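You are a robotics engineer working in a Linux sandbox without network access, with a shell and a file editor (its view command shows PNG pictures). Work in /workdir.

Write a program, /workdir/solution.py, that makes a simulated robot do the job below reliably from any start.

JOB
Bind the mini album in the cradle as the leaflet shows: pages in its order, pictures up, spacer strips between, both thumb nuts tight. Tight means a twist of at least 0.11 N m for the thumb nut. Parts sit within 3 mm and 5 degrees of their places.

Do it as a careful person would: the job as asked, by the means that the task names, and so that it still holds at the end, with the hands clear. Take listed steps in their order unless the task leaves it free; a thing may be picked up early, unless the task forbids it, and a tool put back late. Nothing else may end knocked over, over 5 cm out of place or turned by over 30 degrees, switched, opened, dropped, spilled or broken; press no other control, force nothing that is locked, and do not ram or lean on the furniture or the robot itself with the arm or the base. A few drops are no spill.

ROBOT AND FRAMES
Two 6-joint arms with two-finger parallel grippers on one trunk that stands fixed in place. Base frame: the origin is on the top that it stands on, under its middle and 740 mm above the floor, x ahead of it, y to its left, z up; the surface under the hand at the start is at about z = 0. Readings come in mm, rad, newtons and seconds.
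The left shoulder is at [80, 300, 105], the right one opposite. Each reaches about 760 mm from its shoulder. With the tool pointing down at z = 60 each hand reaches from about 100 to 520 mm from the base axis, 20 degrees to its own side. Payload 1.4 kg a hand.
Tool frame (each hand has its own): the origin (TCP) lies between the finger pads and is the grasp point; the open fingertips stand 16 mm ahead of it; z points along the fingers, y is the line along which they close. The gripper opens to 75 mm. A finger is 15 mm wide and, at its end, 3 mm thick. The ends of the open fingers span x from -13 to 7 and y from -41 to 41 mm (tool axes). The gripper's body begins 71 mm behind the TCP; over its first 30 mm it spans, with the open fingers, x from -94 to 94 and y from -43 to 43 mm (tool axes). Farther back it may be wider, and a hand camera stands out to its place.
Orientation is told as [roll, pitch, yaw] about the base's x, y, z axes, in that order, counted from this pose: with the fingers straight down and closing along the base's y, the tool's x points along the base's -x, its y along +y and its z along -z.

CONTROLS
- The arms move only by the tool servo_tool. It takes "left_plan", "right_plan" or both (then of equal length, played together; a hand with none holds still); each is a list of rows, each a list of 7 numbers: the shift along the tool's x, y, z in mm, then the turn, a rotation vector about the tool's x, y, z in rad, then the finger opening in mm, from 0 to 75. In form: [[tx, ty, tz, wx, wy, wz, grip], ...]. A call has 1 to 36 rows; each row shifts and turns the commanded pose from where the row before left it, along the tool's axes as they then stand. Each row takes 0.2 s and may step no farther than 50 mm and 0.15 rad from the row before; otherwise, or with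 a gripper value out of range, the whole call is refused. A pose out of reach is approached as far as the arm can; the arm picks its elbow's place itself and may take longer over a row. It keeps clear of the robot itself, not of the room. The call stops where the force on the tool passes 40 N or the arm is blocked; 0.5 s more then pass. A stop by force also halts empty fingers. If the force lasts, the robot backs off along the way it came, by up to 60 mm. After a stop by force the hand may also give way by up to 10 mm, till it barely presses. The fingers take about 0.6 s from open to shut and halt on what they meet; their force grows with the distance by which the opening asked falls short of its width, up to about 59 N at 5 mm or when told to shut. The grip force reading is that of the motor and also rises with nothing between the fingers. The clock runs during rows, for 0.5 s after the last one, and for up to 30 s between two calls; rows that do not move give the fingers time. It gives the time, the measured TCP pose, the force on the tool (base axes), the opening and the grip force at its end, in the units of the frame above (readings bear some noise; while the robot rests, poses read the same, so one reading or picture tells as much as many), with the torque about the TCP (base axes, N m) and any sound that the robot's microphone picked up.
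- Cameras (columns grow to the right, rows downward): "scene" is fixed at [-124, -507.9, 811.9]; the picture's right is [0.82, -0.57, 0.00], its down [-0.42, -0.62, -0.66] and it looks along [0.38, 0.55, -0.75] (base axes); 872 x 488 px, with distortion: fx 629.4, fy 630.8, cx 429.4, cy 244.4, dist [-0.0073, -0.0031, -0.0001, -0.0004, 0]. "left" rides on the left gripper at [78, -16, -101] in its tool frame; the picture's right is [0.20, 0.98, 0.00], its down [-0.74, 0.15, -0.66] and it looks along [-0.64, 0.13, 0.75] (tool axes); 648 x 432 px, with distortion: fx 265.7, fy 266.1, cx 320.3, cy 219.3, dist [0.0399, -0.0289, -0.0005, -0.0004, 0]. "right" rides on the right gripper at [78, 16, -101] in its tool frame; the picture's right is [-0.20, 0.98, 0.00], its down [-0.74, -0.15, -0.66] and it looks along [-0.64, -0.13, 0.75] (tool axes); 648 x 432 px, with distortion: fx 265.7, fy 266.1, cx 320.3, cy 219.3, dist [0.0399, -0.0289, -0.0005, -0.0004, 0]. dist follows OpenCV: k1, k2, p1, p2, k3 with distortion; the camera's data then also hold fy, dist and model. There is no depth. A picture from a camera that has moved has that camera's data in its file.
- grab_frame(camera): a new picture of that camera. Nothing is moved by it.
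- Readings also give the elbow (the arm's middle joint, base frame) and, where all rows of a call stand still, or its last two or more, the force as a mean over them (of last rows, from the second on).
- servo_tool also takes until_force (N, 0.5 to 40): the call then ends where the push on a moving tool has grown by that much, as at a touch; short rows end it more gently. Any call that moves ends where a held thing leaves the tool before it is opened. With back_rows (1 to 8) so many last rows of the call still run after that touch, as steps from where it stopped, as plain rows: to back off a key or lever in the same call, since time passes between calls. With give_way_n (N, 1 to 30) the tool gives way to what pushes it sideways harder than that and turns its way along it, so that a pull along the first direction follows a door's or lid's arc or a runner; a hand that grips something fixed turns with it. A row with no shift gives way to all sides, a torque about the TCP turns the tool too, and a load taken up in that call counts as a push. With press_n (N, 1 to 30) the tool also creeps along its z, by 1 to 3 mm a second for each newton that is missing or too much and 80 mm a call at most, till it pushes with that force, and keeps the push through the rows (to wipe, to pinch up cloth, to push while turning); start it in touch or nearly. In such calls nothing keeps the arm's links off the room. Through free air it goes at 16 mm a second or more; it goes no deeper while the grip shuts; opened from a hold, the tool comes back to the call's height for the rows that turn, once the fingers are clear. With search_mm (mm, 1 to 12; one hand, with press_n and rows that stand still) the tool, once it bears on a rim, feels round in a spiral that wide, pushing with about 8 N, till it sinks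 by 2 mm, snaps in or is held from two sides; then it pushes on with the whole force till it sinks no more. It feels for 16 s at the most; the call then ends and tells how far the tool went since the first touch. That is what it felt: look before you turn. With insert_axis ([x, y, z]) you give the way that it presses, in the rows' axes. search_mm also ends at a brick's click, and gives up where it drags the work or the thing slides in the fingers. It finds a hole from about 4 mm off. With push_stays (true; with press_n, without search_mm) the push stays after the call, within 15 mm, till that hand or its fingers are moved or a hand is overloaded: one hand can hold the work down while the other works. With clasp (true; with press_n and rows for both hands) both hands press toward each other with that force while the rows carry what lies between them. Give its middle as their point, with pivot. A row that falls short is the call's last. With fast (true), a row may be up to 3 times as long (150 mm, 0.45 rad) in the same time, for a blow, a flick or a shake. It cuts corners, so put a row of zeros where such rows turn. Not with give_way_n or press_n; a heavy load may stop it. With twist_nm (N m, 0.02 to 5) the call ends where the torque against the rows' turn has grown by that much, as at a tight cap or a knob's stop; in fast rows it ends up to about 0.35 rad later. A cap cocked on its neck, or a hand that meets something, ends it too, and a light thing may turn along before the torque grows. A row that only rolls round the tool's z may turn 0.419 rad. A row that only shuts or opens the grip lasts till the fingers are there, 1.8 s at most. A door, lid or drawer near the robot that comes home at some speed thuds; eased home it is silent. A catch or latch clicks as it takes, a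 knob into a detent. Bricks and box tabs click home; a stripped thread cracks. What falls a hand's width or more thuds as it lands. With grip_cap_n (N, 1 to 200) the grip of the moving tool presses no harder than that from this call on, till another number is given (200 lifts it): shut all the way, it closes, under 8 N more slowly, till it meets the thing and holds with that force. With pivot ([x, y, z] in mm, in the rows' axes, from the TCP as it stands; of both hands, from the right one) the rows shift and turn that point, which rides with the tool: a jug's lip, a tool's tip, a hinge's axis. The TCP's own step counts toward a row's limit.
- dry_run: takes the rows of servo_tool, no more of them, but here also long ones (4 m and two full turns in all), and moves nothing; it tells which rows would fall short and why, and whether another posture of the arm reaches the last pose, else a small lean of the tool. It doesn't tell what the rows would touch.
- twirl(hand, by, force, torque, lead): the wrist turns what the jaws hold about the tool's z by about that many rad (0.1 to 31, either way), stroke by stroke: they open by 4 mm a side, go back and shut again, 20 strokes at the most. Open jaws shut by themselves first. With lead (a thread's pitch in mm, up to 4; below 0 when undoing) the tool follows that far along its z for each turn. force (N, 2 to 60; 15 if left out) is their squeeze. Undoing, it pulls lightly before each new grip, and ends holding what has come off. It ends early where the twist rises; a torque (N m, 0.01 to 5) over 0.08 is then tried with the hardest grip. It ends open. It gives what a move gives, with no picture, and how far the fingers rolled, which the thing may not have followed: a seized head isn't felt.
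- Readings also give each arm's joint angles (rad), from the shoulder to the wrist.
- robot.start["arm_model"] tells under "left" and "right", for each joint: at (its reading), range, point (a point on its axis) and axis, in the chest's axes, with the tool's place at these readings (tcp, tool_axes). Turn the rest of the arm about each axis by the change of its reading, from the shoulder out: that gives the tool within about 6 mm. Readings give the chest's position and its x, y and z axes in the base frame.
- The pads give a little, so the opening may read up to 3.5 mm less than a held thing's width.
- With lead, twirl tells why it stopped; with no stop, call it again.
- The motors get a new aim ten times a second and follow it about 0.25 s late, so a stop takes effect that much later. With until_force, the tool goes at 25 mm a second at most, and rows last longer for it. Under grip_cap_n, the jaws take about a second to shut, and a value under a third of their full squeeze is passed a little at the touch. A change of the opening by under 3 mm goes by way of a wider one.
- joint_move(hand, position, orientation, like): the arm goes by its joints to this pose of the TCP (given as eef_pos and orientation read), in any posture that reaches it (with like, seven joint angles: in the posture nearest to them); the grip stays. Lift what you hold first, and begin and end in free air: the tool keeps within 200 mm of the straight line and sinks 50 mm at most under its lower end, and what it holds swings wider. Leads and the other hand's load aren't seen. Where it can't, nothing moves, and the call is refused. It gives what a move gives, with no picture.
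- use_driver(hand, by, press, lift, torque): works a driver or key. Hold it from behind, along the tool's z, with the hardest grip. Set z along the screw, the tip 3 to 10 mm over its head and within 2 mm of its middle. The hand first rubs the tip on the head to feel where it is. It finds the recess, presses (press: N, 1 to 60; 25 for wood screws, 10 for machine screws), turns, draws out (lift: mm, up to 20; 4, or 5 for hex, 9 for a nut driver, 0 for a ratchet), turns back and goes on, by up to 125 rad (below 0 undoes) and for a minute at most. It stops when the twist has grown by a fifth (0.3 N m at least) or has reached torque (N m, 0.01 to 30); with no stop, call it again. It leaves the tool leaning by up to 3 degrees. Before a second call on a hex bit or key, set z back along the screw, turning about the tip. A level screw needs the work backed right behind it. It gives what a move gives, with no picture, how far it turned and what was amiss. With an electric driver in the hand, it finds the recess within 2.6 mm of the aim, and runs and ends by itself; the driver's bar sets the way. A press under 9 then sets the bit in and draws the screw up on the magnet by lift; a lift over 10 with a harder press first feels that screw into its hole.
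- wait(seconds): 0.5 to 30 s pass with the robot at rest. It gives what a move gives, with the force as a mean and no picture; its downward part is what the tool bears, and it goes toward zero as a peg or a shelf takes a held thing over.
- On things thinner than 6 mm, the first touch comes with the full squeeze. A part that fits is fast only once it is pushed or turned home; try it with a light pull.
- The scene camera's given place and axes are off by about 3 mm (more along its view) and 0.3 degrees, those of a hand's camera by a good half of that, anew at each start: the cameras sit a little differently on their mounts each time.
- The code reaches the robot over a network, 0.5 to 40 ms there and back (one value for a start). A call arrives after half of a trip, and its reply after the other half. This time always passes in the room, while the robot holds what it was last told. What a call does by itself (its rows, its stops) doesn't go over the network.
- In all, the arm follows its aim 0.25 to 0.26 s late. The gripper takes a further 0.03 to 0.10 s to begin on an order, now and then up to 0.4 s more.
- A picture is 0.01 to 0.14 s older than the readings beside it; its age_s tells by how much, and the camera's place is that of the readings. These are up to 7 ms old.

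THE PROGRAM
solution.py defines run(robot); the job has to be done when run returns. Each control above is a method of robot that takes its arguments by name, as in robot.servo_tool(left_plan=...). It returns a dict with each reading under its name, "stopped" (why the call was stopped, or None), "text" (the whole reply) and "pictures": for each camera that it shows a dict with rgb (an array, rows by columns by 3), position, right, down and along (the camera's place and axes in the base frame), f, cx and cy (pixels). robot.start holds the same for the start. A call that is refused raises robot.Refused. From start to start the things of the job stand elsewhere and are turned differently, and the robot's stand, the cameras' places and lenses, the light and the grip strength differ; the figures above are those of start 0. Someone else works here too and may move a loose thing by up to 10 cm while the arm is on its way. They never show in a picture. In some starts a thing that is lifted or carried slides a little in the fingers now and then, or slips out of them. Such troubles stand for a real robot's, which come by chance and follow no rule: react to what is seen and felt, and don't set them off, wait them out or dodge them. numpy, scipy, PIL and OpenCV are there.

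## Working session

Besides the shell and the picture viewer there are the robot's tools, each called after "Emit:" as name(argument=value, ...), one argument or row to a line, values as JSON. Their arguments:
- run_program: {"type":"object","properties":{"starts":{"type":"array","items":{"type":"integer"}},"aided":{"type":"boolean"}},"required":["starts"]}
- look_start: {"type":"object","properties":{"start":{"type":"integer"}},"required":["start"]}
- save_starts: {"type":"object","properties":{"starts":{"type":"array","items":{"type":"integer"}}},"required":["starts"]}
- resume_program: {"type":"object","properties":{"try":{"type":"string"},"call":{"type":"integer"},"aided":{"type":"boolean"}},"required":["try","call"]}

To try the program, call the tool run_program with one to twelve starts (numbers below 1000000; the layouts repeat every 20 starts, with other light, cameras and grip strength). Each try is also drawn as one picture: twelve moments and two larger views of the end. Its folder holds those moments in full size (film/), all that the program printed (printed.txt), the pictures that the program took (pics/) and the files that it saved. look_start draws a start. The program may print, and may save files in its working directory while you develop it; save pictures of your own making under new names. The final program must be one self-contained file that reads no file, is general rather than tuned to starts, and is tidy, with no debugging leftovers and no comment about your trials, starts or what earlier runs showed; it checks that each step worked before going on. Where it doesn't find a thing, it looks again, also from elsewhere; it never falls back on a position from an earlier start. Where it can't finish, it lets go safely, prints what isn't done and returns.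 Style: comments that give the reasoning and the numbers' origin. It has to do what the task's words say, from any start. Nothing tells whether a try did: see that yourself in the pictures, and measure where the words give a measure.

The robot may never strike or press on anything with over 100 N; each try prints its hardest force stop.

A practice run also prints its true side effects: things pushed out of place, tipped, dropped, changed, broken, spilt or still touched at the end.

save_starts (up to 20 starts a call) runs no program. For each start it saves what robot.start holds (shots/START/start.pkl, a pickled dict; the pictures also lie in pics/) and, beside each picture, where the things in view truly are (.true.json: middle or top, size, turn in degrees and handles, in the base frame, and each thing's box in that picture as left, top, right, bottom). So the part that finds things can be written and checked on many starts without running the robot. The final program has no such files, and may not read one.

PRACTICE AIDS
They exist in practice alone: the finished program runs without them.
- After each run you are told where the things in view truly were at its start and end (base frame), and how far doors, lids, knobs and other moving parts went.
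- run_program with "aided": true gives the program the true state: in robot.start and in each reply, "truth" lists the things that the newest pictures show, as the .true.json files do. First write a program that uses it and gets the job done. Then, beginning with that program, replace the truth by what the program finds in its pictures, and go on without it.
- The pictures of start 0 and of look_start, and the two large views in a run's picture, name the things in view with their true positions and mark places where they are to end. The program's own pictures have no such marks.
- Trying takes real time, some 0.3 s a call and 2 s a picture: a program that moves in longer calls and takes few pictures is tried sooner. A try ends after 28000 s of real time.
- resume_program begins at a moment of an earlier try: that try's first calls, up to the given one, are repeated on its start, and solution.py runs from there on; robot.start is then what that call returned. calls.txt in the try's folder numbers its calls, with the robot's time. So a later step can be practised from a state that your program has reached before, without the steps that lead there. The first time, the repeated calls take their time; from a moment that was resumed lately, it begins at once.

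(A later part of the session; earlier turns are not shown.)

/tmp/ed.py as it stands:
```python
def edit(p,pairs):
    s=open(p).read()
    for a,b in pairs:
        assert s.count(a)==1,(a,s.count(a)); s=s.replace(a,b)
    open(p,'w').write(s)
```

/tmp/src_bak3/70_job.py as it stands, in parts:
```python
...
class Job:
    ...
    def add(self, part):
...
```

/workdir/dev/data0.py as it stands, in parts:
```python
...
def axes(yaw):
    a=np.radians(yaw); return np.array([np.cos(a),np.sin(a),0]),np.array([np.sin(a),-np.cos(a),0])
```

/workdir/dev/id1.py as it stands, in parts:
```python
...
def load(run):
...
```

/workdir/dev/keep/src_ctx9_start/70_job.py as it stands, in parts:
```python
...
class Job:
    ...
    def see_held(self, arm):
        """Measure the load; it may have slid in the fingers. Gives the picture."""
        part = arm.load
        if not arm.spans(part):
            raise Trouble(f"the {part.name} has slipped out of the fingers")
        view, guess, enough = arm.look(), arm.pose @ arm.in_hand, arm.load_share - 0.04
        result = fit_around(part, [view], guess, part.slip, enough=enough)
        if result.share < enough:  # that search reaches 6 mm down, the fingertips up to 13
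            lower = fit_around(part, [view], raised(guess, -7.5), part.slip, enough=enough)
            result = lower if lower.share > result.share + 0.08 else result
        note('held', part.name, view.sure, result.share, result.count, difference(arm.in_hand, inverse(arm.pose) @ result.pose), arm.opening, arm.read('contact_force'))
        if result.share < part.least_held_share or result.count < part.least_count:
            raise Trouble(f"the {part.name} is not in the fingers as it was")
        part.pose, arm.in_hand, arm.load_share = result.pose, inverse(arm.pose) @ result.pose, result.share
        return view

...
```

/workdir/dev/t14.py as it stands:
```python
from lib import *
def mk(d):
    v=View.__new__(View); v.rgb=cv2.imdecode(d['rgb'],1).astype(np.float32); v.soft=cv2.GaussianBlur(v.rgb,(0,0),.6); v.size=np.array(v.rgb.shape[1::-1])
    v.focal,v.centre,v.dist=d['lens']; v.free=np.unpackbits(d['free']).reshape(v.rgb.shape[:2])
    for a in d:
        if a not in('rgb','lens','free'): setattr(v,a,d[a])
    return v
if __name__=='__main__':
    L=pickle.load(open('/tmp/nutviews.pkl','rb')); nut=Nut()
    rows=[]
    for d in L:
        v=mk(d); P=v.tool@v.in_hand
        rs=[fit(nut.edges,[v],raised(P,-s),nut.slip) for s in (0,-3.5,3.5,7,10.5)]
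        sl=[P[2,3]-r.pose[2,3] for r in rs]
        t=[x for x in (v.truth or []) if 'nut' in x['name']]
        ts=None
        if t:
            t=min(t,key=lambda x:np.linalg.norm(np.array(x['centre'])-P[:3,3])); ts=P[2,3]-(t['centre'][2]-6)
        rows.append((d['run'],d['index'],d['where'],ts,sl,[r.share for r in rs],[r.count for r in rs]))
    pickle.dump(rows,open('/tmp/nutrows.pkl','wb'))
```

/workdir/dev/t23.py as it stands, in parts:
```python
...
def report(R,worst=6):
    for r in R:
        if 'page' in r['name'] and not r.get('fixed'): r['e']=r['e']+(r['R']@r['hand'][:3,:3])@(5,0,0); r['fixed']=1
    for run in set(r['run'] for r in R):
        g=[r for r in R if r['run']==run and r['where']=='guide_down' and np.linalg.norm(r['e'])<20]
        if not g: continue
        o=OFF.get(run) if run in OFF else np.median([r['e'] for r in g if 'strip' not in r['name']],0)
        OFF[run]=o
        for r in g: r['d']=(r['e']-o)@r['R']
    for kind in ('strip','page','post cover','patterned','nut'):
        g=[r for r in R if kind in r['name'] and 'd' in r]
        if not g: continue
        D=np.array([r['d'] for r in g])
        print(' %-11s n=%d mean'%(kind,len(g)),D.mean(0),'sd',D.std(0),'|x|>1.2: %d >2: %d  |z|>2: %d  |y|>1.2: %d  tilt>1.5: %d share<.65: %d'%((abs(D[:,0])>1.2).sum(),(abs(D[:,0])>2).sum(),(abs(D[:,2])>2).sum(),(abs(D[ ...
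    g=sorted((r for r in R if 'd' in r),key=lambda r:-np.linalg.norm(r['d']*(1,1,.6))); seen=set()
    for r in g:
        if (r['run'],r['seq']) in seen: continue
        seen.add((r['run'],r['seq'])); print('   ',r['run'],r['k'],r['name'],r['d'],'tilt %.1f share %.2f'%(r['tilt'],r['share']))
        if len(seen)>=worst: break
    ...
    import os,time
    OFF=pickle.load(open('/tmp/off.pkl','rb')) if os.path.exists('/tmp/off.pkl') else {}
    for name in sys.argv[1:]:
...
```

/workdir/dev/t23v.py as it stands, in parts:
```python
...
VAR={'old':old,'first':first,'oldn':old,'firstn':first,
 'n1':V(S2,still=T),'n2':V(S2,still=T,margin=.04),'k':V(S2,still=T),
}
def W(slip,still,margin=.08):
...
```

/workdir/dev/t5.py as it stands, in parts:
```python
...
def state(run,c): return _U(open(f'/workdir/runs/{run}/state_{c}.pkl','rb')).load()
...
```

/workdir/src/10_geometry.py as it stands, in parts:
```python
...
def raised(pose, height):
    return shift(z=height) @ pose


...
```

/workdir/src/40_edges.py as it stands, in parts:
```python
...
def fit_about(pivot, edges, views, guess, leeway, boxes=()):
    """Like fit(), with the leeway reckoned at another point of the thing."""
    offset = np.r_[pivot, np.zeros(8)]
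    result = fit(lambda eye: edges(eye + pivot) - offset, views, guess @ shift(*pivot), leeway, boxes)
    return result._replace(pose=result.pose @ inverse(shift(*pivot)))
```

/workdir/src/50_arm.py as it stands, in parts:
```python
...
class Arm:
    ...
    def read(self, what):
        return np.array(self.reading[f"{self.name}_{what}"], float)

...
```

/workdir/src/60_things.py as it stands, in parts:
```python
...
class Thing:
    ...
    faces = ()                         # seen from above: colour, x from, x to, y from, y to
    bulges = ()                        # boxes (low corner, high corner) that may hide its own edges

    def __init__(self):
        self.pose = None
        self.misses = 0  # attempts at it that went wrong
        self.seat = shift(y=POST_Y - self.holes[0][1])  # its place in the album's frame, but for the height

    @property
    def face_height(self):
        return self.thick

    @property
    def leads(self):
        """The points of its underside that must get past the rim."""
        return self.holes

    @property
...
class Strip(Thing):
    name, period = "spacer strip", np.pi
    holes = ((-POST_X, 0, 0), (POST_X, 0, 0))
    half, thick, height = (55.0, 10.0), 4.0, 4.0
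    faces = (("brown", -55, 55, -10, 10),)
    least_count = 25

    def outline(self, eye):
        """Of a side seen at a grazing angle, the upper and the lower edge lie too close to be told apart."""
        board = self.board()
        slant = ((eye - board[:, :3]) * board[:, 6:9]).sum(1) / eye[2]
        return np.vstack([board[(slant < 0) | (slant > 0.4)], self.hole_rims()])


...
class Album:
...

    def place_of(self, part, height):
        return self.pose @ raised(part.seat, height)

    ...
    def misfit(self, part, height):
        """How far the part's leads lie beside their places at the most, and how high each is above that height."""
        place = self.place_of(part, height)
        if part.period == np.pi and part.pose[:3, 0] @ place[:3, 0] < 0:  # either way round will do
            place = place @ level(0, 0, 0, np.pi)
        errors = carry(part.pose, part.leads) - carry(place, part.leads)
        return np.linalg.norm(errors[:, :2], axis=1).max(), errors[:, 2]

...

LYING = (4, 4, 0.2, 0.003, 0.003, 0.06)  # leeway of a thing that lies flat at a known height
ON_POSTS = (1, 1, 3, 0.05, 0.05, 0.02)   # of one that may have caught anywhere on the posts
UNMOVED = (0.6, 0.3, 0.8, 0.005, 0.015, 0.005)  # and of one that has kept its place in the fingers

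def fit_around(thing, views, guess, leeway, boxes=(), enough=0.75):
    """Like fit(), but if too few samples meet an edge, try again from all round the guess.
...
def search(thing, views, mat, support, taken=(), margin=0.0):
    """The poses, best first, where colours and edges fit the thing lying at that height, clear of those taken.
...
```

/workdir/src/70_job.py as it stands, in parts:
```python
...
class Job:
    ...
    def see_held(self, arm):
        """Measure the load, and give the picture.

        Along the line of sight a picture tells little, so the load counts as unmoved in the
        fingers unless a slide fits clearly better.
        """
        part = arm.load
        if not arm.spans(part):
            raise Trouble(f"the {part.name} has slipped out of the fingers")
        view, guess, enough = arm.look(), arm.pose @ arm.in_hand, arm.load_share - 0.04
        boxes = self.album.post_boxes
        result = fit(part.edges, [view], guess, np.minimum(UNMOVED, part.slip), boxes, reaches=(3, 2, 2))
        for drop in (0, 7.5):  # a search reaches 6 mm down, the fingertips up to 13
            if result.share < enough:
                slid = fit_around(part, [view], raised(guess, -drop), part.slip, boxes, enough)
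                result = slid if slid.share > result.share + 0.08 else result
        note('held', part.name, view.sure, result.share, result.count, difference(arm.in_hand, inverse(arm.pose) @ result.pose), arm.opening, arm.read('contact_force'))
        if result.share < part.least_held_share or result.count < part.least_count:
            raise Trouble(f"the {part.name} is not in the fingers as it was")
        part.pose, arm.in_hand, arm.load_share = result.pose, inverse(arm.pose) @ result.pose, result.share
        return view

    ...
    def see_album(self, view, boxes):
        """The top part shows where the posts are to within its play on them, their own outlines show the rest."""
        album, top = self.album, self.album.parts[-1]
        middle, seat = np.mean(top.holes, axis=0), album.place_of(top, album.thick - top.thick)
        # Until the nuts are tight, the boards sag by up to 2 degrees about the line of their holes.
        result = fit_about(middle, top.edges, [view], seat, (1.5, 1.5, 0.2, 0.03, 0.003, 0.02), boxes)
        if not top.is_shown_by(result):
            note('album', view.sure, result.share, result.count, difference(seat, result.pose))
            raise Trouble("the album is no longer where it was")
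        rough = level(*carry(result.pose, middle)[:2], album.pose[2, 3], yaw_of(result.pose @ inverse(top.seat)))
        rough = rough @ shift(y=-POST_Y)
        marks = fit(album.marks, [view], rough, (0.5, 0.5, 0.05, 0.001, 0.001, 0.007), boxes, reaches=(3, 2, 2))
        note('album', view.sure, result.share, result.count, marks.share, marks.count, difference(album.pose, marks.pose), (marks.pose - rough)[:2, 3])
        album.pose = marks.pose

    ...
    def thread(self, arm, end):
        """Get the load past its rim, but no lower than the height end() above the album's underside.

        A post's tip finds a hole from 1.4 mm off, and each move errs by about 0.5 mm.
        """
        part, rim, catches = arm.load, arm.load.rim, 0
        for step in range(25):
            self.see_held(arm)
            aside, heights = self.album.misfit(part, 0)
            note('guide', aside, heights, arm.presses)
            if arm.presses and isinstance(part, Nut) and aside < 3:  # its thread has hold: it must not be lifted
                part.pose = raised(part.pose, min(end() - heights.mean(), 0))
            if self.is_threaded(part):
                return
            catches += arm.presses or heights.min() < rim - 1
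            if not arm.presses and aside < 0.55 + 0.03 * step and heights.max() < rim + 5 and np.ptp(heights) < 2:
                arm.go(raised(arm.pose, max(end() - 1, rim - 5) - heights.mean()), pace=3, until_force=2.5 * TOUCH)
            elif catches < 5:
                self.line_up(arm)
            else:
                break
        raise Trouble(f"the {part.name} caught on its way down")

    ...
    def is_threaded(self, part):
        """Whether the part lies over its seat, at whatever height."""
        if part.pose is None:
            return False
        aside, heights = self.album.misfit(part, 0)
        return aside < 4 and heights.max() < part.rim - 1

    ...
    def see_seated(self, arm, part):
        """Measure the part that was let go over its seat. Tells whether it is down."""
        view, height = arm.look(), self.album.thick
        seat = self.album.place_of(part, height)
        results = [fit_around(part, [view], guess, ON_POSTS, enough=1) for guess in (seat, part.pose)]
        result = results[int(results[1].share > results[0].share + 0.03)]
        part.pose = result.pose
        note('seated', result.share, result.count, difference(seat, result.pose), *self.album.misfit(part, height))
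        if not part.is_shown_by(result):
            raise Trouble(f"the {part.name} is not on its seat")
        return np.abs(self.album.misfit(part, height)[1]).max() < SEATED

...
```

```bash
cd /workdir/dev; export PYTHONPATH=$PYTHONPATH:/workdir/dev; export OMP_NUM_THREADS=1 OPENBLAS_NUM_THREADS=1; cat > t26.py <<'E'
from t5 import *
from t14 import mk
from t15 import thing
from multiprocessing import Pool
import re
cv2.setNumThreads(1)
def do(d):
    run=d.split('/')[-1]; out=[]
    L=sum((pickle.load(open(f,'rb')) for f in sorted(glob.glob(d+'/views*.pkl'))),[])
    calls=sorted(int(p.split('_')[-1][:-4]) for p in glob.glob(d+'/state_*.pkl'))
    notes={int(m[1]):m[2] for m in re.finditer(r'#(\d+) \S+ \S+ seated (.*)',open(d+'/notes.txt').read())}
    for k,x in enumerate(L):
        if not x['where'].startswith('see_seated'): continue
        c=[c for c in calls if c>=x['call']]
        if not c or k not in notes: continue
        job=state(run,c[0]); A=job.album
        if not A.parts: continue
        part=A.parts[-1]; h=A.thick-part.thick; seat=A.place_of(part,h); v=mk(x)
        key=part.name if 'cover' in part.name else part.name.split()[-1]
        t=[t for t in (v.truth or []) if t['name'].endswith(key)]
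        t=min(t,key=lambda t:np.linalg.norm(np.array(t['centre'])-seat[:3,3]-(0,0,part.height/2+3))) if t else None
        mid=np.mean(part.holes,0)
        a=fit_about(mid,part.edges,[v],seat,(1.5,1.5,0.5,0.03,0.005,0.02))
        b=fit_around(part,[v],seat,ON_POSTS,enough=1)
        part.pose=a.pose; ma=A.misfit(part,h); part.pose=b.pose; mb=A.misfit(part,h)
        out.append((run,k,part.name,a.share,b.share,ma,mb,t and (t['centre'][2]-part.height/2-seat[2,3],t['tilt']),notes[k]))
    return out
if __name__=='__main__':
    ds=[d for d in sorted(glob.glob('/workdir/runs/04[2678]_*'))]
    with Pool(2) as p: R=sum(p.map(do,ds,1),[])
    pickle.dump(R,open('/tmp/seated.pkl','wb')); print(len(R))
    for r in R:
        if r[4]-r[3]>.06 or r[3]<.7 or abs(r[6][1]).max()>2 or (r[7] and abs(r[7][0])>1.6): print(r[0],r[1],r[2],'%.2f %.2f'%r[3:5],r[5][1],r[6][1],r[7] and '%.1f t%s'%r[7])
E
time python t26.py
```

```text
520
042_start138 41 spacer strip 0.93 0.95 [0.04 0.06] [1.02 2.44] 0.3 t0
042_start43 77 spacer strip 0.90 0.96 [0.1  0.09] [2.1  0.66] 0.3 t0
042_start43 108 spacer strip 0.84 0.82 [0.13 0.11] [1.47 2.24] 0.9 t1
042_start43 133 spacer strip 0.89 0.93 [0.21 0.14] [1.65 2.82] 0.6 t1
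042_start43 165 spacer strip 0.88 0.91 [0.22 0.16] [1.61 2.71] 0.2 t1
042_start43 189 spacer strip 0.80 0.91 [0.17 0.11] [1.62 2.67] 0.8 t2
042_start45 43 spacer strip 0.89 0.93 [0.22 0.16] [4.66 2.91] 0.4 t0
042_start45 125 spacer strip 0.89 0.94 [0.1 0.1] [1.36 2.53] 0.2 t1
042_start45 149 spacer strip 0.86 0.91 [0.07 0.13] [2.39 1.24] 0.8 t2
042_start46 88 spacer strip 0.94 0.95 [0.38 0.32] [1.34 2.02] 0.5 t1
042_start46 114 spacer strip 0.88 0.90 [0.22 0.15] [1.97 3.67] 0.1 t1
042_start49 103 spacer strip 0.89 0.91 [0.21 0.12] [1.59 2.74] 0.2 t1
042_start51 28 post cover 0.87 0.86 [0.6 0.6] [1.73 2.19] 0.3 t0
042_start51 93 spacer strip 0.89 0.93 [0.14 0.1 ] [1.59 3.88] 0.6 t1
042_start51 139 spacer strip 0.88 0.91 [0.21 0.13] [2.11 5.65] 0.8 t2
042_start54 22 post cover 0.80 0.84 [0.51 0.56] [1.83 2.95] 0.3 t0
042_start54 34 spacer strip 0.86 0.94 [0.12 0.09] [1.71 1.4 ] 0.3 t0
042_start57 39 spacer strip 0.91 0.93 [0.05 0.07] [0.74 2.14] 0.3 t0
042_start57 90 spacer strip 0.89 0.89 [0.25 0.17] [1.38 2.07] 0.5 t1
046_start24 62 spacer strip 0.86 0.91 [0.08 0.08] [1.01 2.33] 0.9 t1
046_start25 97 spacer strip 0.80 0.88 [0.16 0.13] [1.76 1.34] 1.0 t1
046_start25 180 spacer strip 0.84 0.90 [0.09 0.14] [0.17 0.6 ] 0.8 t2
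046_start35 36 spacer strip 0.89 0.90 [0.13 0.1 ] [1.32 2.14] -0.0 t0
046_start35 48 red page 0.89 0.92 [0.44 0.54] [1.1 2.2] -0.0 t1
046_start36 83 spacer strip 0.89 0.91 [0.1  0.08] [1.63 3.59] 0.6 t1
046_start37 86 spacer strip 0.86 0.86 [0.2  0.15] [1.21 2.23] 0.5 t1
046_start38 67 spacer strip 0.88 0.91 [0.11 0.1 ] [1.83 4.41] 0.8 t1
046_start42 55 spacer strip 0.81 0.81 [0.11 0.1 ] [1.44 2.39] 0.8 t1
046_start43 64 red page 0.90 0.92 [0.73 0.64] [2.2 1.4] 0.4 t1
046_start43 106 spacer strip 0.91 0.93 [0.35 0.31] [1.33 2.32] 0.6 t1
046_start43 157 spacer strip 0.96 0.93 [0.36 0.34] [1.32 2.24] 0.8 t2
046_start46 27 post cover 0.79 0.82 [0.21 0.38] [ 2.57 -0.  ] 0.3 t0
046_start51 52 red page 0.88 0.94 [0.35 0.47] [0.19 1.41] 0.4 t1
046_start55 34 spacer strip 0.88 0.89 [0.16 0.13] [1.94 2.67] 0.0 t0
046_start55 141 spacer strip 0.93 0.94 [0.12 0.08] [1.59 3.53] 0.4 t2
046_start58 84 spacer strip 0.85 0.91 [0.17 0.11] [1.65 3.23] 0.6 t1
046_start58 128 spacer strip 0.86 0.94 [0.07 0.07] [1.8  3.02] 0.8 t2
047_start59 37 spacer strip 0.88 0.86 [0.16 0.22] [2.46 1.64] 0.0 t0
047_start59 152 spacer strip 0.82 0.86 [0.07 0.09] [-3.09  0.12] 0.4 t2
047_start61 35 spacer strip 0.85 0.93 [0.09 0.14] [0.67 1.57] -0.0 t0
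047_start63 40 spacer strip 0.88 0.93 [0.1  0.08] [1.13 2.81] 0.3 t0
047_start63 65 spacer strip 0.84 0.90 [0.13 0.1 ] [ 0.21 -1.64] 0.9 t1
047_start64 94 spacer strip 0.85 0.89 [0.2  0.17] [1.51 2.59] 0.5 t1
047_start69 88 spacer strip 0.93 0.95 [0.37 0.33] [1.36 2.31] 0.6 t1
047_start73 48 red page 0.88 0.91 [0.54 0.56] [2.05 1.25] 0.4 t1
047_start73 61 spacer strip 0.89 0.89 [0.29 0.33] [2.64 1.49] 1.0 t1
047_start75 74 spacer strip 0.85 0.87 [0.2  0.14] [-3.2   1.34] 0.5 t1
047_start79 25 post cover 0.79 0.82 [0.31 0.23] [-1.02  3.  ] -0.0 t0
047_start79 63 red page 0.94 0.91 [0.78 0.77] [2.51 1.46] -0.0 t1
048_start59 21 post cover 0.79 0.79 [0.11 0.24] [1.6 3.2] -0.0 t0
048_start60 89 spacer strip 0.89 0.93 [0.12 0.1 ] [1.09 2.08] 0.5 t1
048_start65 40 spacer strip 0.90 0.90 [0.1  0.12] [1.62 2.35] 0.3 t0
048_start65 136 spacer strip 0.86 0.86 [0.01 0.02] [2.19 0.51] 0.8 t2
048_start66 65 spacer strip 0.86 0.86 [0.13 0.12] [1.27 2.69] 0.9 t1
048_start66 97 spacer strip 0.82 0.88 [0.23 0.17] [1.54 2.64] 0.5 t1
048_start67 62 spacer strip 0.84 0.90 [0.09 0.07] [0.84 0.89] 1.0 t1
048_start67 137 spacer strip 0.90 0.93 [0.16 0.1 ] [1.25 4.43] 0.8 t2
048_start67 138 spacer strip 0.86 0.90 [0.18 0.13] [1.14 2.77] 0.8 t2
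048_start79 37 post cover 0.77 0.81 [0.2  0.31] [3.45 3.44] -0.0 t0
048_start79 64 red page 0.91 0.91 [0.83 0.79] [2.21 1.34] -0.0 t1
048_start81 35 spacer strip 0.90 0.93 [0.12 0.11] [1.66 2.32] 0.0 t0
048_start92 24 post cover 0.72 0.86 [0.84 0.61] [5.47 0.55] 3.1 t3
048_start93 36 spacer strip 0.86 0.93 [0.12 0.09] [1.3  0.73] 0.3 t0
048_start99 20 post cover 0.84 0.86 [0.11 0.21] [-3.15  3.76] -0.0 t0
048_start99 83 green page 0.84 0.91 [0.54 0.75] [0.93 0.62] -0.4 t1
real	0m50.362s
user	1m31.030s
sys	0m3.766s
```

```bash
cd /workdir/dev; export PYTHONPATH=$PYTHONPATH:/workdir/dev; export OMP_NUM_THREADS=1 OPENBLAS_NUM_THREADS=1; python - <<'E'
s=open('t26.py').read()
a=s.index("        a=fit_about("); b=s.index("    return out")
s=s[:a]+'''        row=[]
        for fake in (0,5,8):
            S=raised(seat,-fake)
            a=fit_about(mid,part.edges,[v],S,(1,1,0.3,0.03,0.004,0.015))
            b=max((fit_around(part,[v],g,ON_POSTS,enough=1) for g in (S,raised(seat,5-fake if not fake else 0))),key=lambda r:r.share)
            part.pose=a.pose; ma=A.misfit(part,h-fake); part.pose=b.pose; mb=A.misfit(part,h-fake)
            row.append((a.share,b.share,ma[0],abs(ma[1]).max(),abs(mb[1]).max()))
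        out.append((run,k,part.name,row))
'''+s[b:s.index("    for r in R:")]
open('t27.py','w').write(s)
E
time python t27.py; cat > /tmp/a.py <<'E'
import pickle,numpy as np
np.set_printoptions(precision=2,suppress=True,linewidth=200)
R=pickle.load(open('/tmp/seated.pkl','rb')); A=np.array([r[3] for r in R]); N=np.array([r[2].split()[-1] if 'page' in r[2] else r[2] for r in R])
for n in set(N):
    a=A[N==n]; print(n,len(a))
    for j in range(3):
        d=a[:,j,1]-a[:,j,0]
        print('  ',j,'tight',np.percentile(a[:,j,0],[0,5,50,95,100]),'diff',np.percentile(d,[0,5,50,95,100]),'aside',np.percentile(a[:,j,2],[0,50,100]),'flagged',[int(((d>m)&(a[:,j,4]>3.5)).sum()) for m in (-1,.05,.08)])
E
python /tmp/a.py
```

```text
520
patterned cover 45
   0 tight [0.8  0.84 0.89 0.93 0.94] diff [-0.01 -0.01  0.    0.02  0.07] aside [0.13 0.53 1.48] flagged [0, 0, 0]
   1 tight [0.39 0.4  0.5  0.65 0.74] diff [0.17 0.25 0.39 0.47 0.52] aside [0.12 0.59 1.59] flagged [45, 45, 45]
   2 tight [0.41 0.44 0.5  0.55 0.56] diff [0.3  0.34 0.4  0.46 0.48] aside [0.45 1.26 1.97] flagged [45, 45, 45]
page 187
   0 tight [0.8  0.88 0.94 0.97 0.98] diff [-0.03 -0.01  0.    0.03  0.11] aside [0.05 0.61 2.06] flagged [0, 0, 0]
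   1 tight [0.38 0.44 0.57 0.68 0.72] diff [0.19 0.26 0.36 0.49 0.58] aside [0.19 0.95 1.89] flagged [187, 187, 187]
   2 tight [0.3  0.36 0.5  0.57 0.61] diff [0.23 0.37 0.44 0.58 0.62] aside [0.14 1.32 2.9 ] flagged [187, 187, 187]
spacer strip 239
   0 tight [0.79 0.83 0.9  0.95 0.98] diff [-0.05 -0.01  0.01  0.06  0.11] aside [0.21 0.93 2.28] flagged [14, 3, 1]
   1 tight [0.55 0.61 0.7  0.76 0.89] diff [0.04 0.12 0.21 0.29 0.38] aside [0.49 1.87 3.38] flagged [237, 236, 235]
   2 tight [0.27 0.56 0.68 0.76 0.8 ] diff [0.11 0.15 0.24 0.35 0.63] aside [0.23 2.15 4.3 ] flagged [239, 239, 239]
post cover 49
   0 tight [0.71 0.78 0.84 0.91 0.92] diff [-0.02 -0.01  0.01  0.06  0.15] aside [0.1  0.42 1.13] flagged [2, 1, 1]
   1 tight [0.43 0.49 0.56 0.63 0.68] diff [0.2  0.23 0.29 0.34 0.42] aside [0.22 0.72 1.37] flagged [49, 49, 49]
   2 tight [0.47 0.51 0.56 0.61 0.62] diff [0.2  0.23 0.3  0.36 0.41] aside [0.21 1.09 1.9 ] flagged [49, 49, 49]
real	4m33.397s
user	8m32.281s
sys	0m3.683s
```

```bash
cd /workdir; cat > /tmp/a.py <<'E'
import re,glob,numpy as np,collections
H=collections.defaultdict(list)
for f in sorted(glob.glob('runs/04[678]_*/notes.txt')):
    name=None
    for l in open(f):
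        m=re.search(r' held (.*?) (True|False)',l)
        if m: name=m[1]
        m=re.search(r' guide (\S+) \[(.*?)\] (\S+)',l)
        if m:
            h=np.array(m[2].split(),float); rim={'post cover':6,'thumb nut':47}.get(name,44)
            k='post' if rim==6 else 'nut' if rim==47 else 'board'
            if f[5:8]=='048' or k=='post': H[k].append((h.max()-rim,m[3]=='True',f[5:16],l.split()[0],h.min()-rim,float(m[1])))
for k,v in H.items():
    a=np.array([x[0] for x in v]); print(k,np.histogram(a,np.arange(-8,4,1))[0], 'pressing',[(round(x[0],1),round(x[4],1),x[5],x[2],x[3]) for x in v if x[1] and x[0]>-4])
    print('   ',[(round(x[0],1),round(x[4],1),x[5],x[2],x[3]) for x in v if -3<x[0]<0])
E
python /tmp/a.py | sed 's/np.float64//g'
```

```text
post [ 0  1 15 33 25 12  2  6  8 19 47] pressing [((-3.2), (-3.8), 0.72, '046_start43', '#24'), ((-2.8), (-6.2), 0.54, '047_start61', '#23'), ((-0.1), (-5.5), 0.92, '047_start63', '#19'), ((-2.6), (-4.2), 0.89, '047_start79', '#24')]
    [((-1.5), (-2.9), 0.25, '046_start35', '#19'), ((-0.8), (-1.0), 1.12, '046_start46', '#20'), ((-2.8), (-4.7), 0.4, '046_start46', '#24'), ((-2.7), (-3.2), 0.36, '046_start55', '#19'), ((-0.1), (-4.1), 1.6, '046_start58', '#18'), ((-2.8), (-3.4), 0.57, '047_start59', '#19'), ((-2.9), (-6.1), 0.47, '047_start61', '#22'), ((-2.8), (-6.2), 0.54, '047_start61', '#23'), ((-0.1), (-5.5), 0.92, '047_start63', '#19'), ((-0.0), (-2.4), 1.54, '047_start64', '#18'), ((-2.5), (-3.6), 0.32, '047_start75', '#23'), ((-2.8), (-4.7), 0.68, '047_start79', '#22'), ((-2.7), (-4.3), 0.71, '047_start79', '#23'), ((-2.6), (-4.2), 0.89, '047_start79', '#24'), ((-0.1), (-4.8), 0.79, '048_start79', '#26'), ((-0.3), (-4.3), 0.97, '048_start79', '#29'), ((-2.6), (-4.3), 0.35, '048_start79', '#32'), ((-1.3), (-1.9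), 1.35, '048_start92', '#22'), ((-2.2), (-3.1), 0.65, '048_start92', '#41'), ((-2.7), (-3.0), 0.69, '048_start95', '#19')]
board [  0   7  17  72  19   5   0   4  14  55 126] pressing [((-0.3), (-0.3), 0.9, '048_start66', '#91'), ((-0.4), (-0.4), 1.49, '048_start99', '#151')]
    [((-0.3), (-1.0), 1.66, '048_start59', '#133'), ((-0.3), (-0.3), 0.9, '048_start66', '#91'), ((-2.9), (-3.0), 0.63, '048_start66', '#143'), ((-2.9), (-3.2), 0.43, '048_start72', '#45'), ((-2.8), (-3.0), 1.47, '048_start79', '#160'), ((-2.8), (-3.9), 1.0, '048_start92', '#132'), ((-0.8), (-1.5), 0.59, '048_start92', '#163'), ((-2.6), (-3.0), 0.59, '048_start99', '#80'), ((-0.4), (-0.4), 1.49, '048_start99', '#151')]
nut [ 0  0  2 16  6  0  0  0  0  5 22] pressing []
    []
```

```bash
cd /workdir; export PYTHONPATH=$PYTHONPATH:/workdir/dev; export OMP_NUM_THREADS=1 OPENBLAS_NUM_THREADS=1; python - <<'E'
exec(open('/tmp/ed.py').read())
s=open('src/60_things.py').read(); a=s.index("    @property\n    def post_boxes"); b=s.index("    def place_of(self"); open('src/60_things.py','w').write(s[:a]+s[b:])
edit('src/60_things.py',[("UNMOVED = (0.6","ON_SEAT = (1.5, 1.5, 0.2, 0.03, 0.003, 0.02)    # at its holes: till the nuts are tight, it sags by 2 degrees\nUNMOVED = (0.6"),
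("LYING = (4, 4, 0.2, 0.003, 0.003, 0.06)  # leeway of a thing that lies flat at a known height\nON_POSTS = (1, 1, 3, 0.05, 0.05, 0.02)   # of one that may have caught anywhere on the posts\n",
 "# Leeways, along and about a thing's own axes.\nLYING = (4, 4, 0.2, 0.003, 0.003, 0.06)         # it lies flat at a known height\nON_POSTS = (1, 1, 3, 0.05, 0.05, 0.02)          # it may have caught anywhere on the posts\n"),
("# and of one that has kept its place in the fingers","# it has kept its place in the fingers"),
("# at its holes: till the nuts are tight, it sags by 2 degrees","# it is down, but may sag by 2 degrees about its holes' line"),
("    least_count = 25\n","    least_count = 35\n"),
])
edit('src/70_job.py',[("        boxes = self.album.post_boxes\n",""),
("np.minimum(UNMOVED, part.slip), boxes, reaches","np.minimum(UNMOVED, part.slip), reaches"),
("part.slip, boxes, enough)","part.slip, enough=enough)"),
("""        middle, seat = np.mean(top.holes, axis=0), album.place_of(top, album.thick - top.thick)
        # Until the nuts are tight, the boards sag by up to 2 degrees about the line of their holes.
        result = fit_about(middle, top.edges, [view], seat, (1.5, 1.5, 0.2, 0.03, 0.003, 0.02), boxes)
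""","""        middle, seat = np.mean(top.holes, axis=0), album.place_of(top, album.thick - top.thick)
        result = fit_about(middle, top.edges, [view], seat, ON_SEAT, boxes)
"""),
("""            if not arm.presses and aside < 0.55 + 0.03 * step and heights.max() < rim + 5 and np.ptp(heights) < 2:
""","""            in_line = aside < 0.55 + 0.03 * step and heights.max() < rim + 5 and np.ptp(heights) < 2
            if not arm.presses and (in_line or heights.max() < rim - 1):
"""),
("return aside < 4 and heights.max() < part.rim - 1","return aside < 4 and heights.max() < part.rim - 2"),
("""        \"\"\"Measure the part that was let go over its seat. Tells whether it is down.\"\"\"
""","""        \"\"\"Measure the part that was let go over its seat. It is down unless another height fits clearly better.\"\"\"
"""),
("""        results = [fit_around(part, [view], guess, ON_POSTS, enough=1) for guess in (seat, part.pose)]
        result = results[int(results[1].share > results[0].share + 0.03)]
""","""        down = fit_about(np.mean(part.holes, axis=0), part.edges, [view], seat, ON_SEAT)
        caught = max((fit_around(part, [view], guess, ON_POSTS, enough=0.9) for guess in (seat, part.pose)),
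                     key=lambda result: result.share)
        result = caught if caught.share > down.share + 0.08 else down
"""),
])
E
cd dev; cat >> t23v.py <<'E'
def nomask(part,v,st):
    v.album=None
    return W(S2,T)(part,v,st)
VAR.update(nm=nomask)
E
python t23.py nm; cat > /tmp/a.py <<'E'
from t23 import *
import t23
t23.OFF=pickle.load(open('/tmp/off.pkl','rb'))
for n in ('k','nm'):
    R=pickle.load(open(f'/tmp/R_{n}.pkl','rb')); keep=[]; done=set()
    for r in R:
        if 'strip' not in r['name'] or (r['run'],r['seq']) in done: continue
        keep.append(r)
        if r['where']=='guide_down' and r['z']<73.5: done.add((r['run'],r['seq']))
    report(keep,4); print(min(r['count'] for r in keep),min(r['share'] for r in keep))
E
python /tmp/a.py
```

```text
nm 111s
 strip       n=1511 mean [-0.23  0.08  0.14] sd [0.47 0.32 0.54] |x|>1.2: 18 >2: 0  |z|>2: 7  |y|>1.2: 0  tilt>1.5: 7 share<.65: 0
    047_start59 123 spacer strip [ 0.18 -0.58 -3.04] tilt 2.0 share 0.80
    047_start79 151 spacer strip [-0.13  0.11 -3.  ] tilt -0.9 share 0.71
    046_start55 27 spacer strip [-1.63 -0.05  0.62] tilt -0.3 share 0.98
    046_start36 59 spacer strip [-0.71  0.22 -2.47] tilt 3.9 share 0.88
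    042_start8 121 spacer strip [ 1.4  -0.51 -0.91] tilt 0.6 share 0.98
    047_start59 149 spacer strip [ 1.23 -0.62 -1.15] tilt -1.0 share 0.92
 strip       n=1082 mean [-0.26  0.09  0.17] sd [0.47 0.32 0.47] |x|>1.2: 15 >2: 0  |z|>2: 0  |y|>1.2: 0  tilt>1.5: 0 share<.65: 0
    046_start55 27 spacer strip [-1.63 -0.05  0.62] tilt -0.3 share 0.98
    042_start8 121 spacer strip [ 1.4  -0.51 -0.91] tilt 0.6 share 0.98
    047_start59 149 spacer strip [ 1.23 -0.62 -1.15] tilt -1.0 share 0.92
    042_start55 37 spacer strip [-1.29 -0.64  0.9 ] tilt 0.4 share 1.00
20 0.7777777777777778
 strip       n=1082 mean [-0.26  0.09  0.16] sd [0.47 0.32 0.47] |x|>1.2: 15 >2: 0  |z|>2: 0  |y|>1.2: 0  tilt>1.5: 0 share<.65: 0
    046_start55 27 spacer strip [-1.63 -0.05  0.62] tilt -0.3 share 0.98
    042_start8 121 spacer strip [ 1.4  -0.51 -0.91] tilt 0.6 share 0.98
    047_start59 149 spacer strip [ 1.23 -0.62 -1.15] tilt -1.0 share 0.92
    042_start55 37 spacer strip [-1.29 -0.64  0.9 ] tilt 0.4 share 1.00
49 0.75
```

```bash
cd /workdir; ls; wc -l src/*.py; cat build.py
```

```text
build.py
dev
pics
runs
shots
solution.py
src
start0
   21 src/00_head.py
   77 src/10_geometry.py
   61 src/20_view.py
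  199 src/30_mat.py
  137 src/40_edges.py
  333 src/50_arm.py
  354 src/60_things.py
   41 src/65_leaflet.py
  630 src/70_job.py
   11 src/80_run.py
 1864 total
import glob,sys,re
files=sorted(glob.glob('/workdir/src/[0-9]*.py'))+['/workdir/dev/'+a for a in sys.argv[1:]]
text='\n\n\n'.join(open(f).read().strip('\n') for f in files)+'\n'
if len(sys.argv)==1:
    text=text.replace('def note(*a):\n    pass\n\n\n','')
    text=re.sub(r'(?m)^ *note\(.*\n','',text)
    assert 'note(' not in text
open('/workdir/solution.py','w').write(text)
compile(text,'solution.py','exec'); print('built',len(text.split('\n')),'lines')
```

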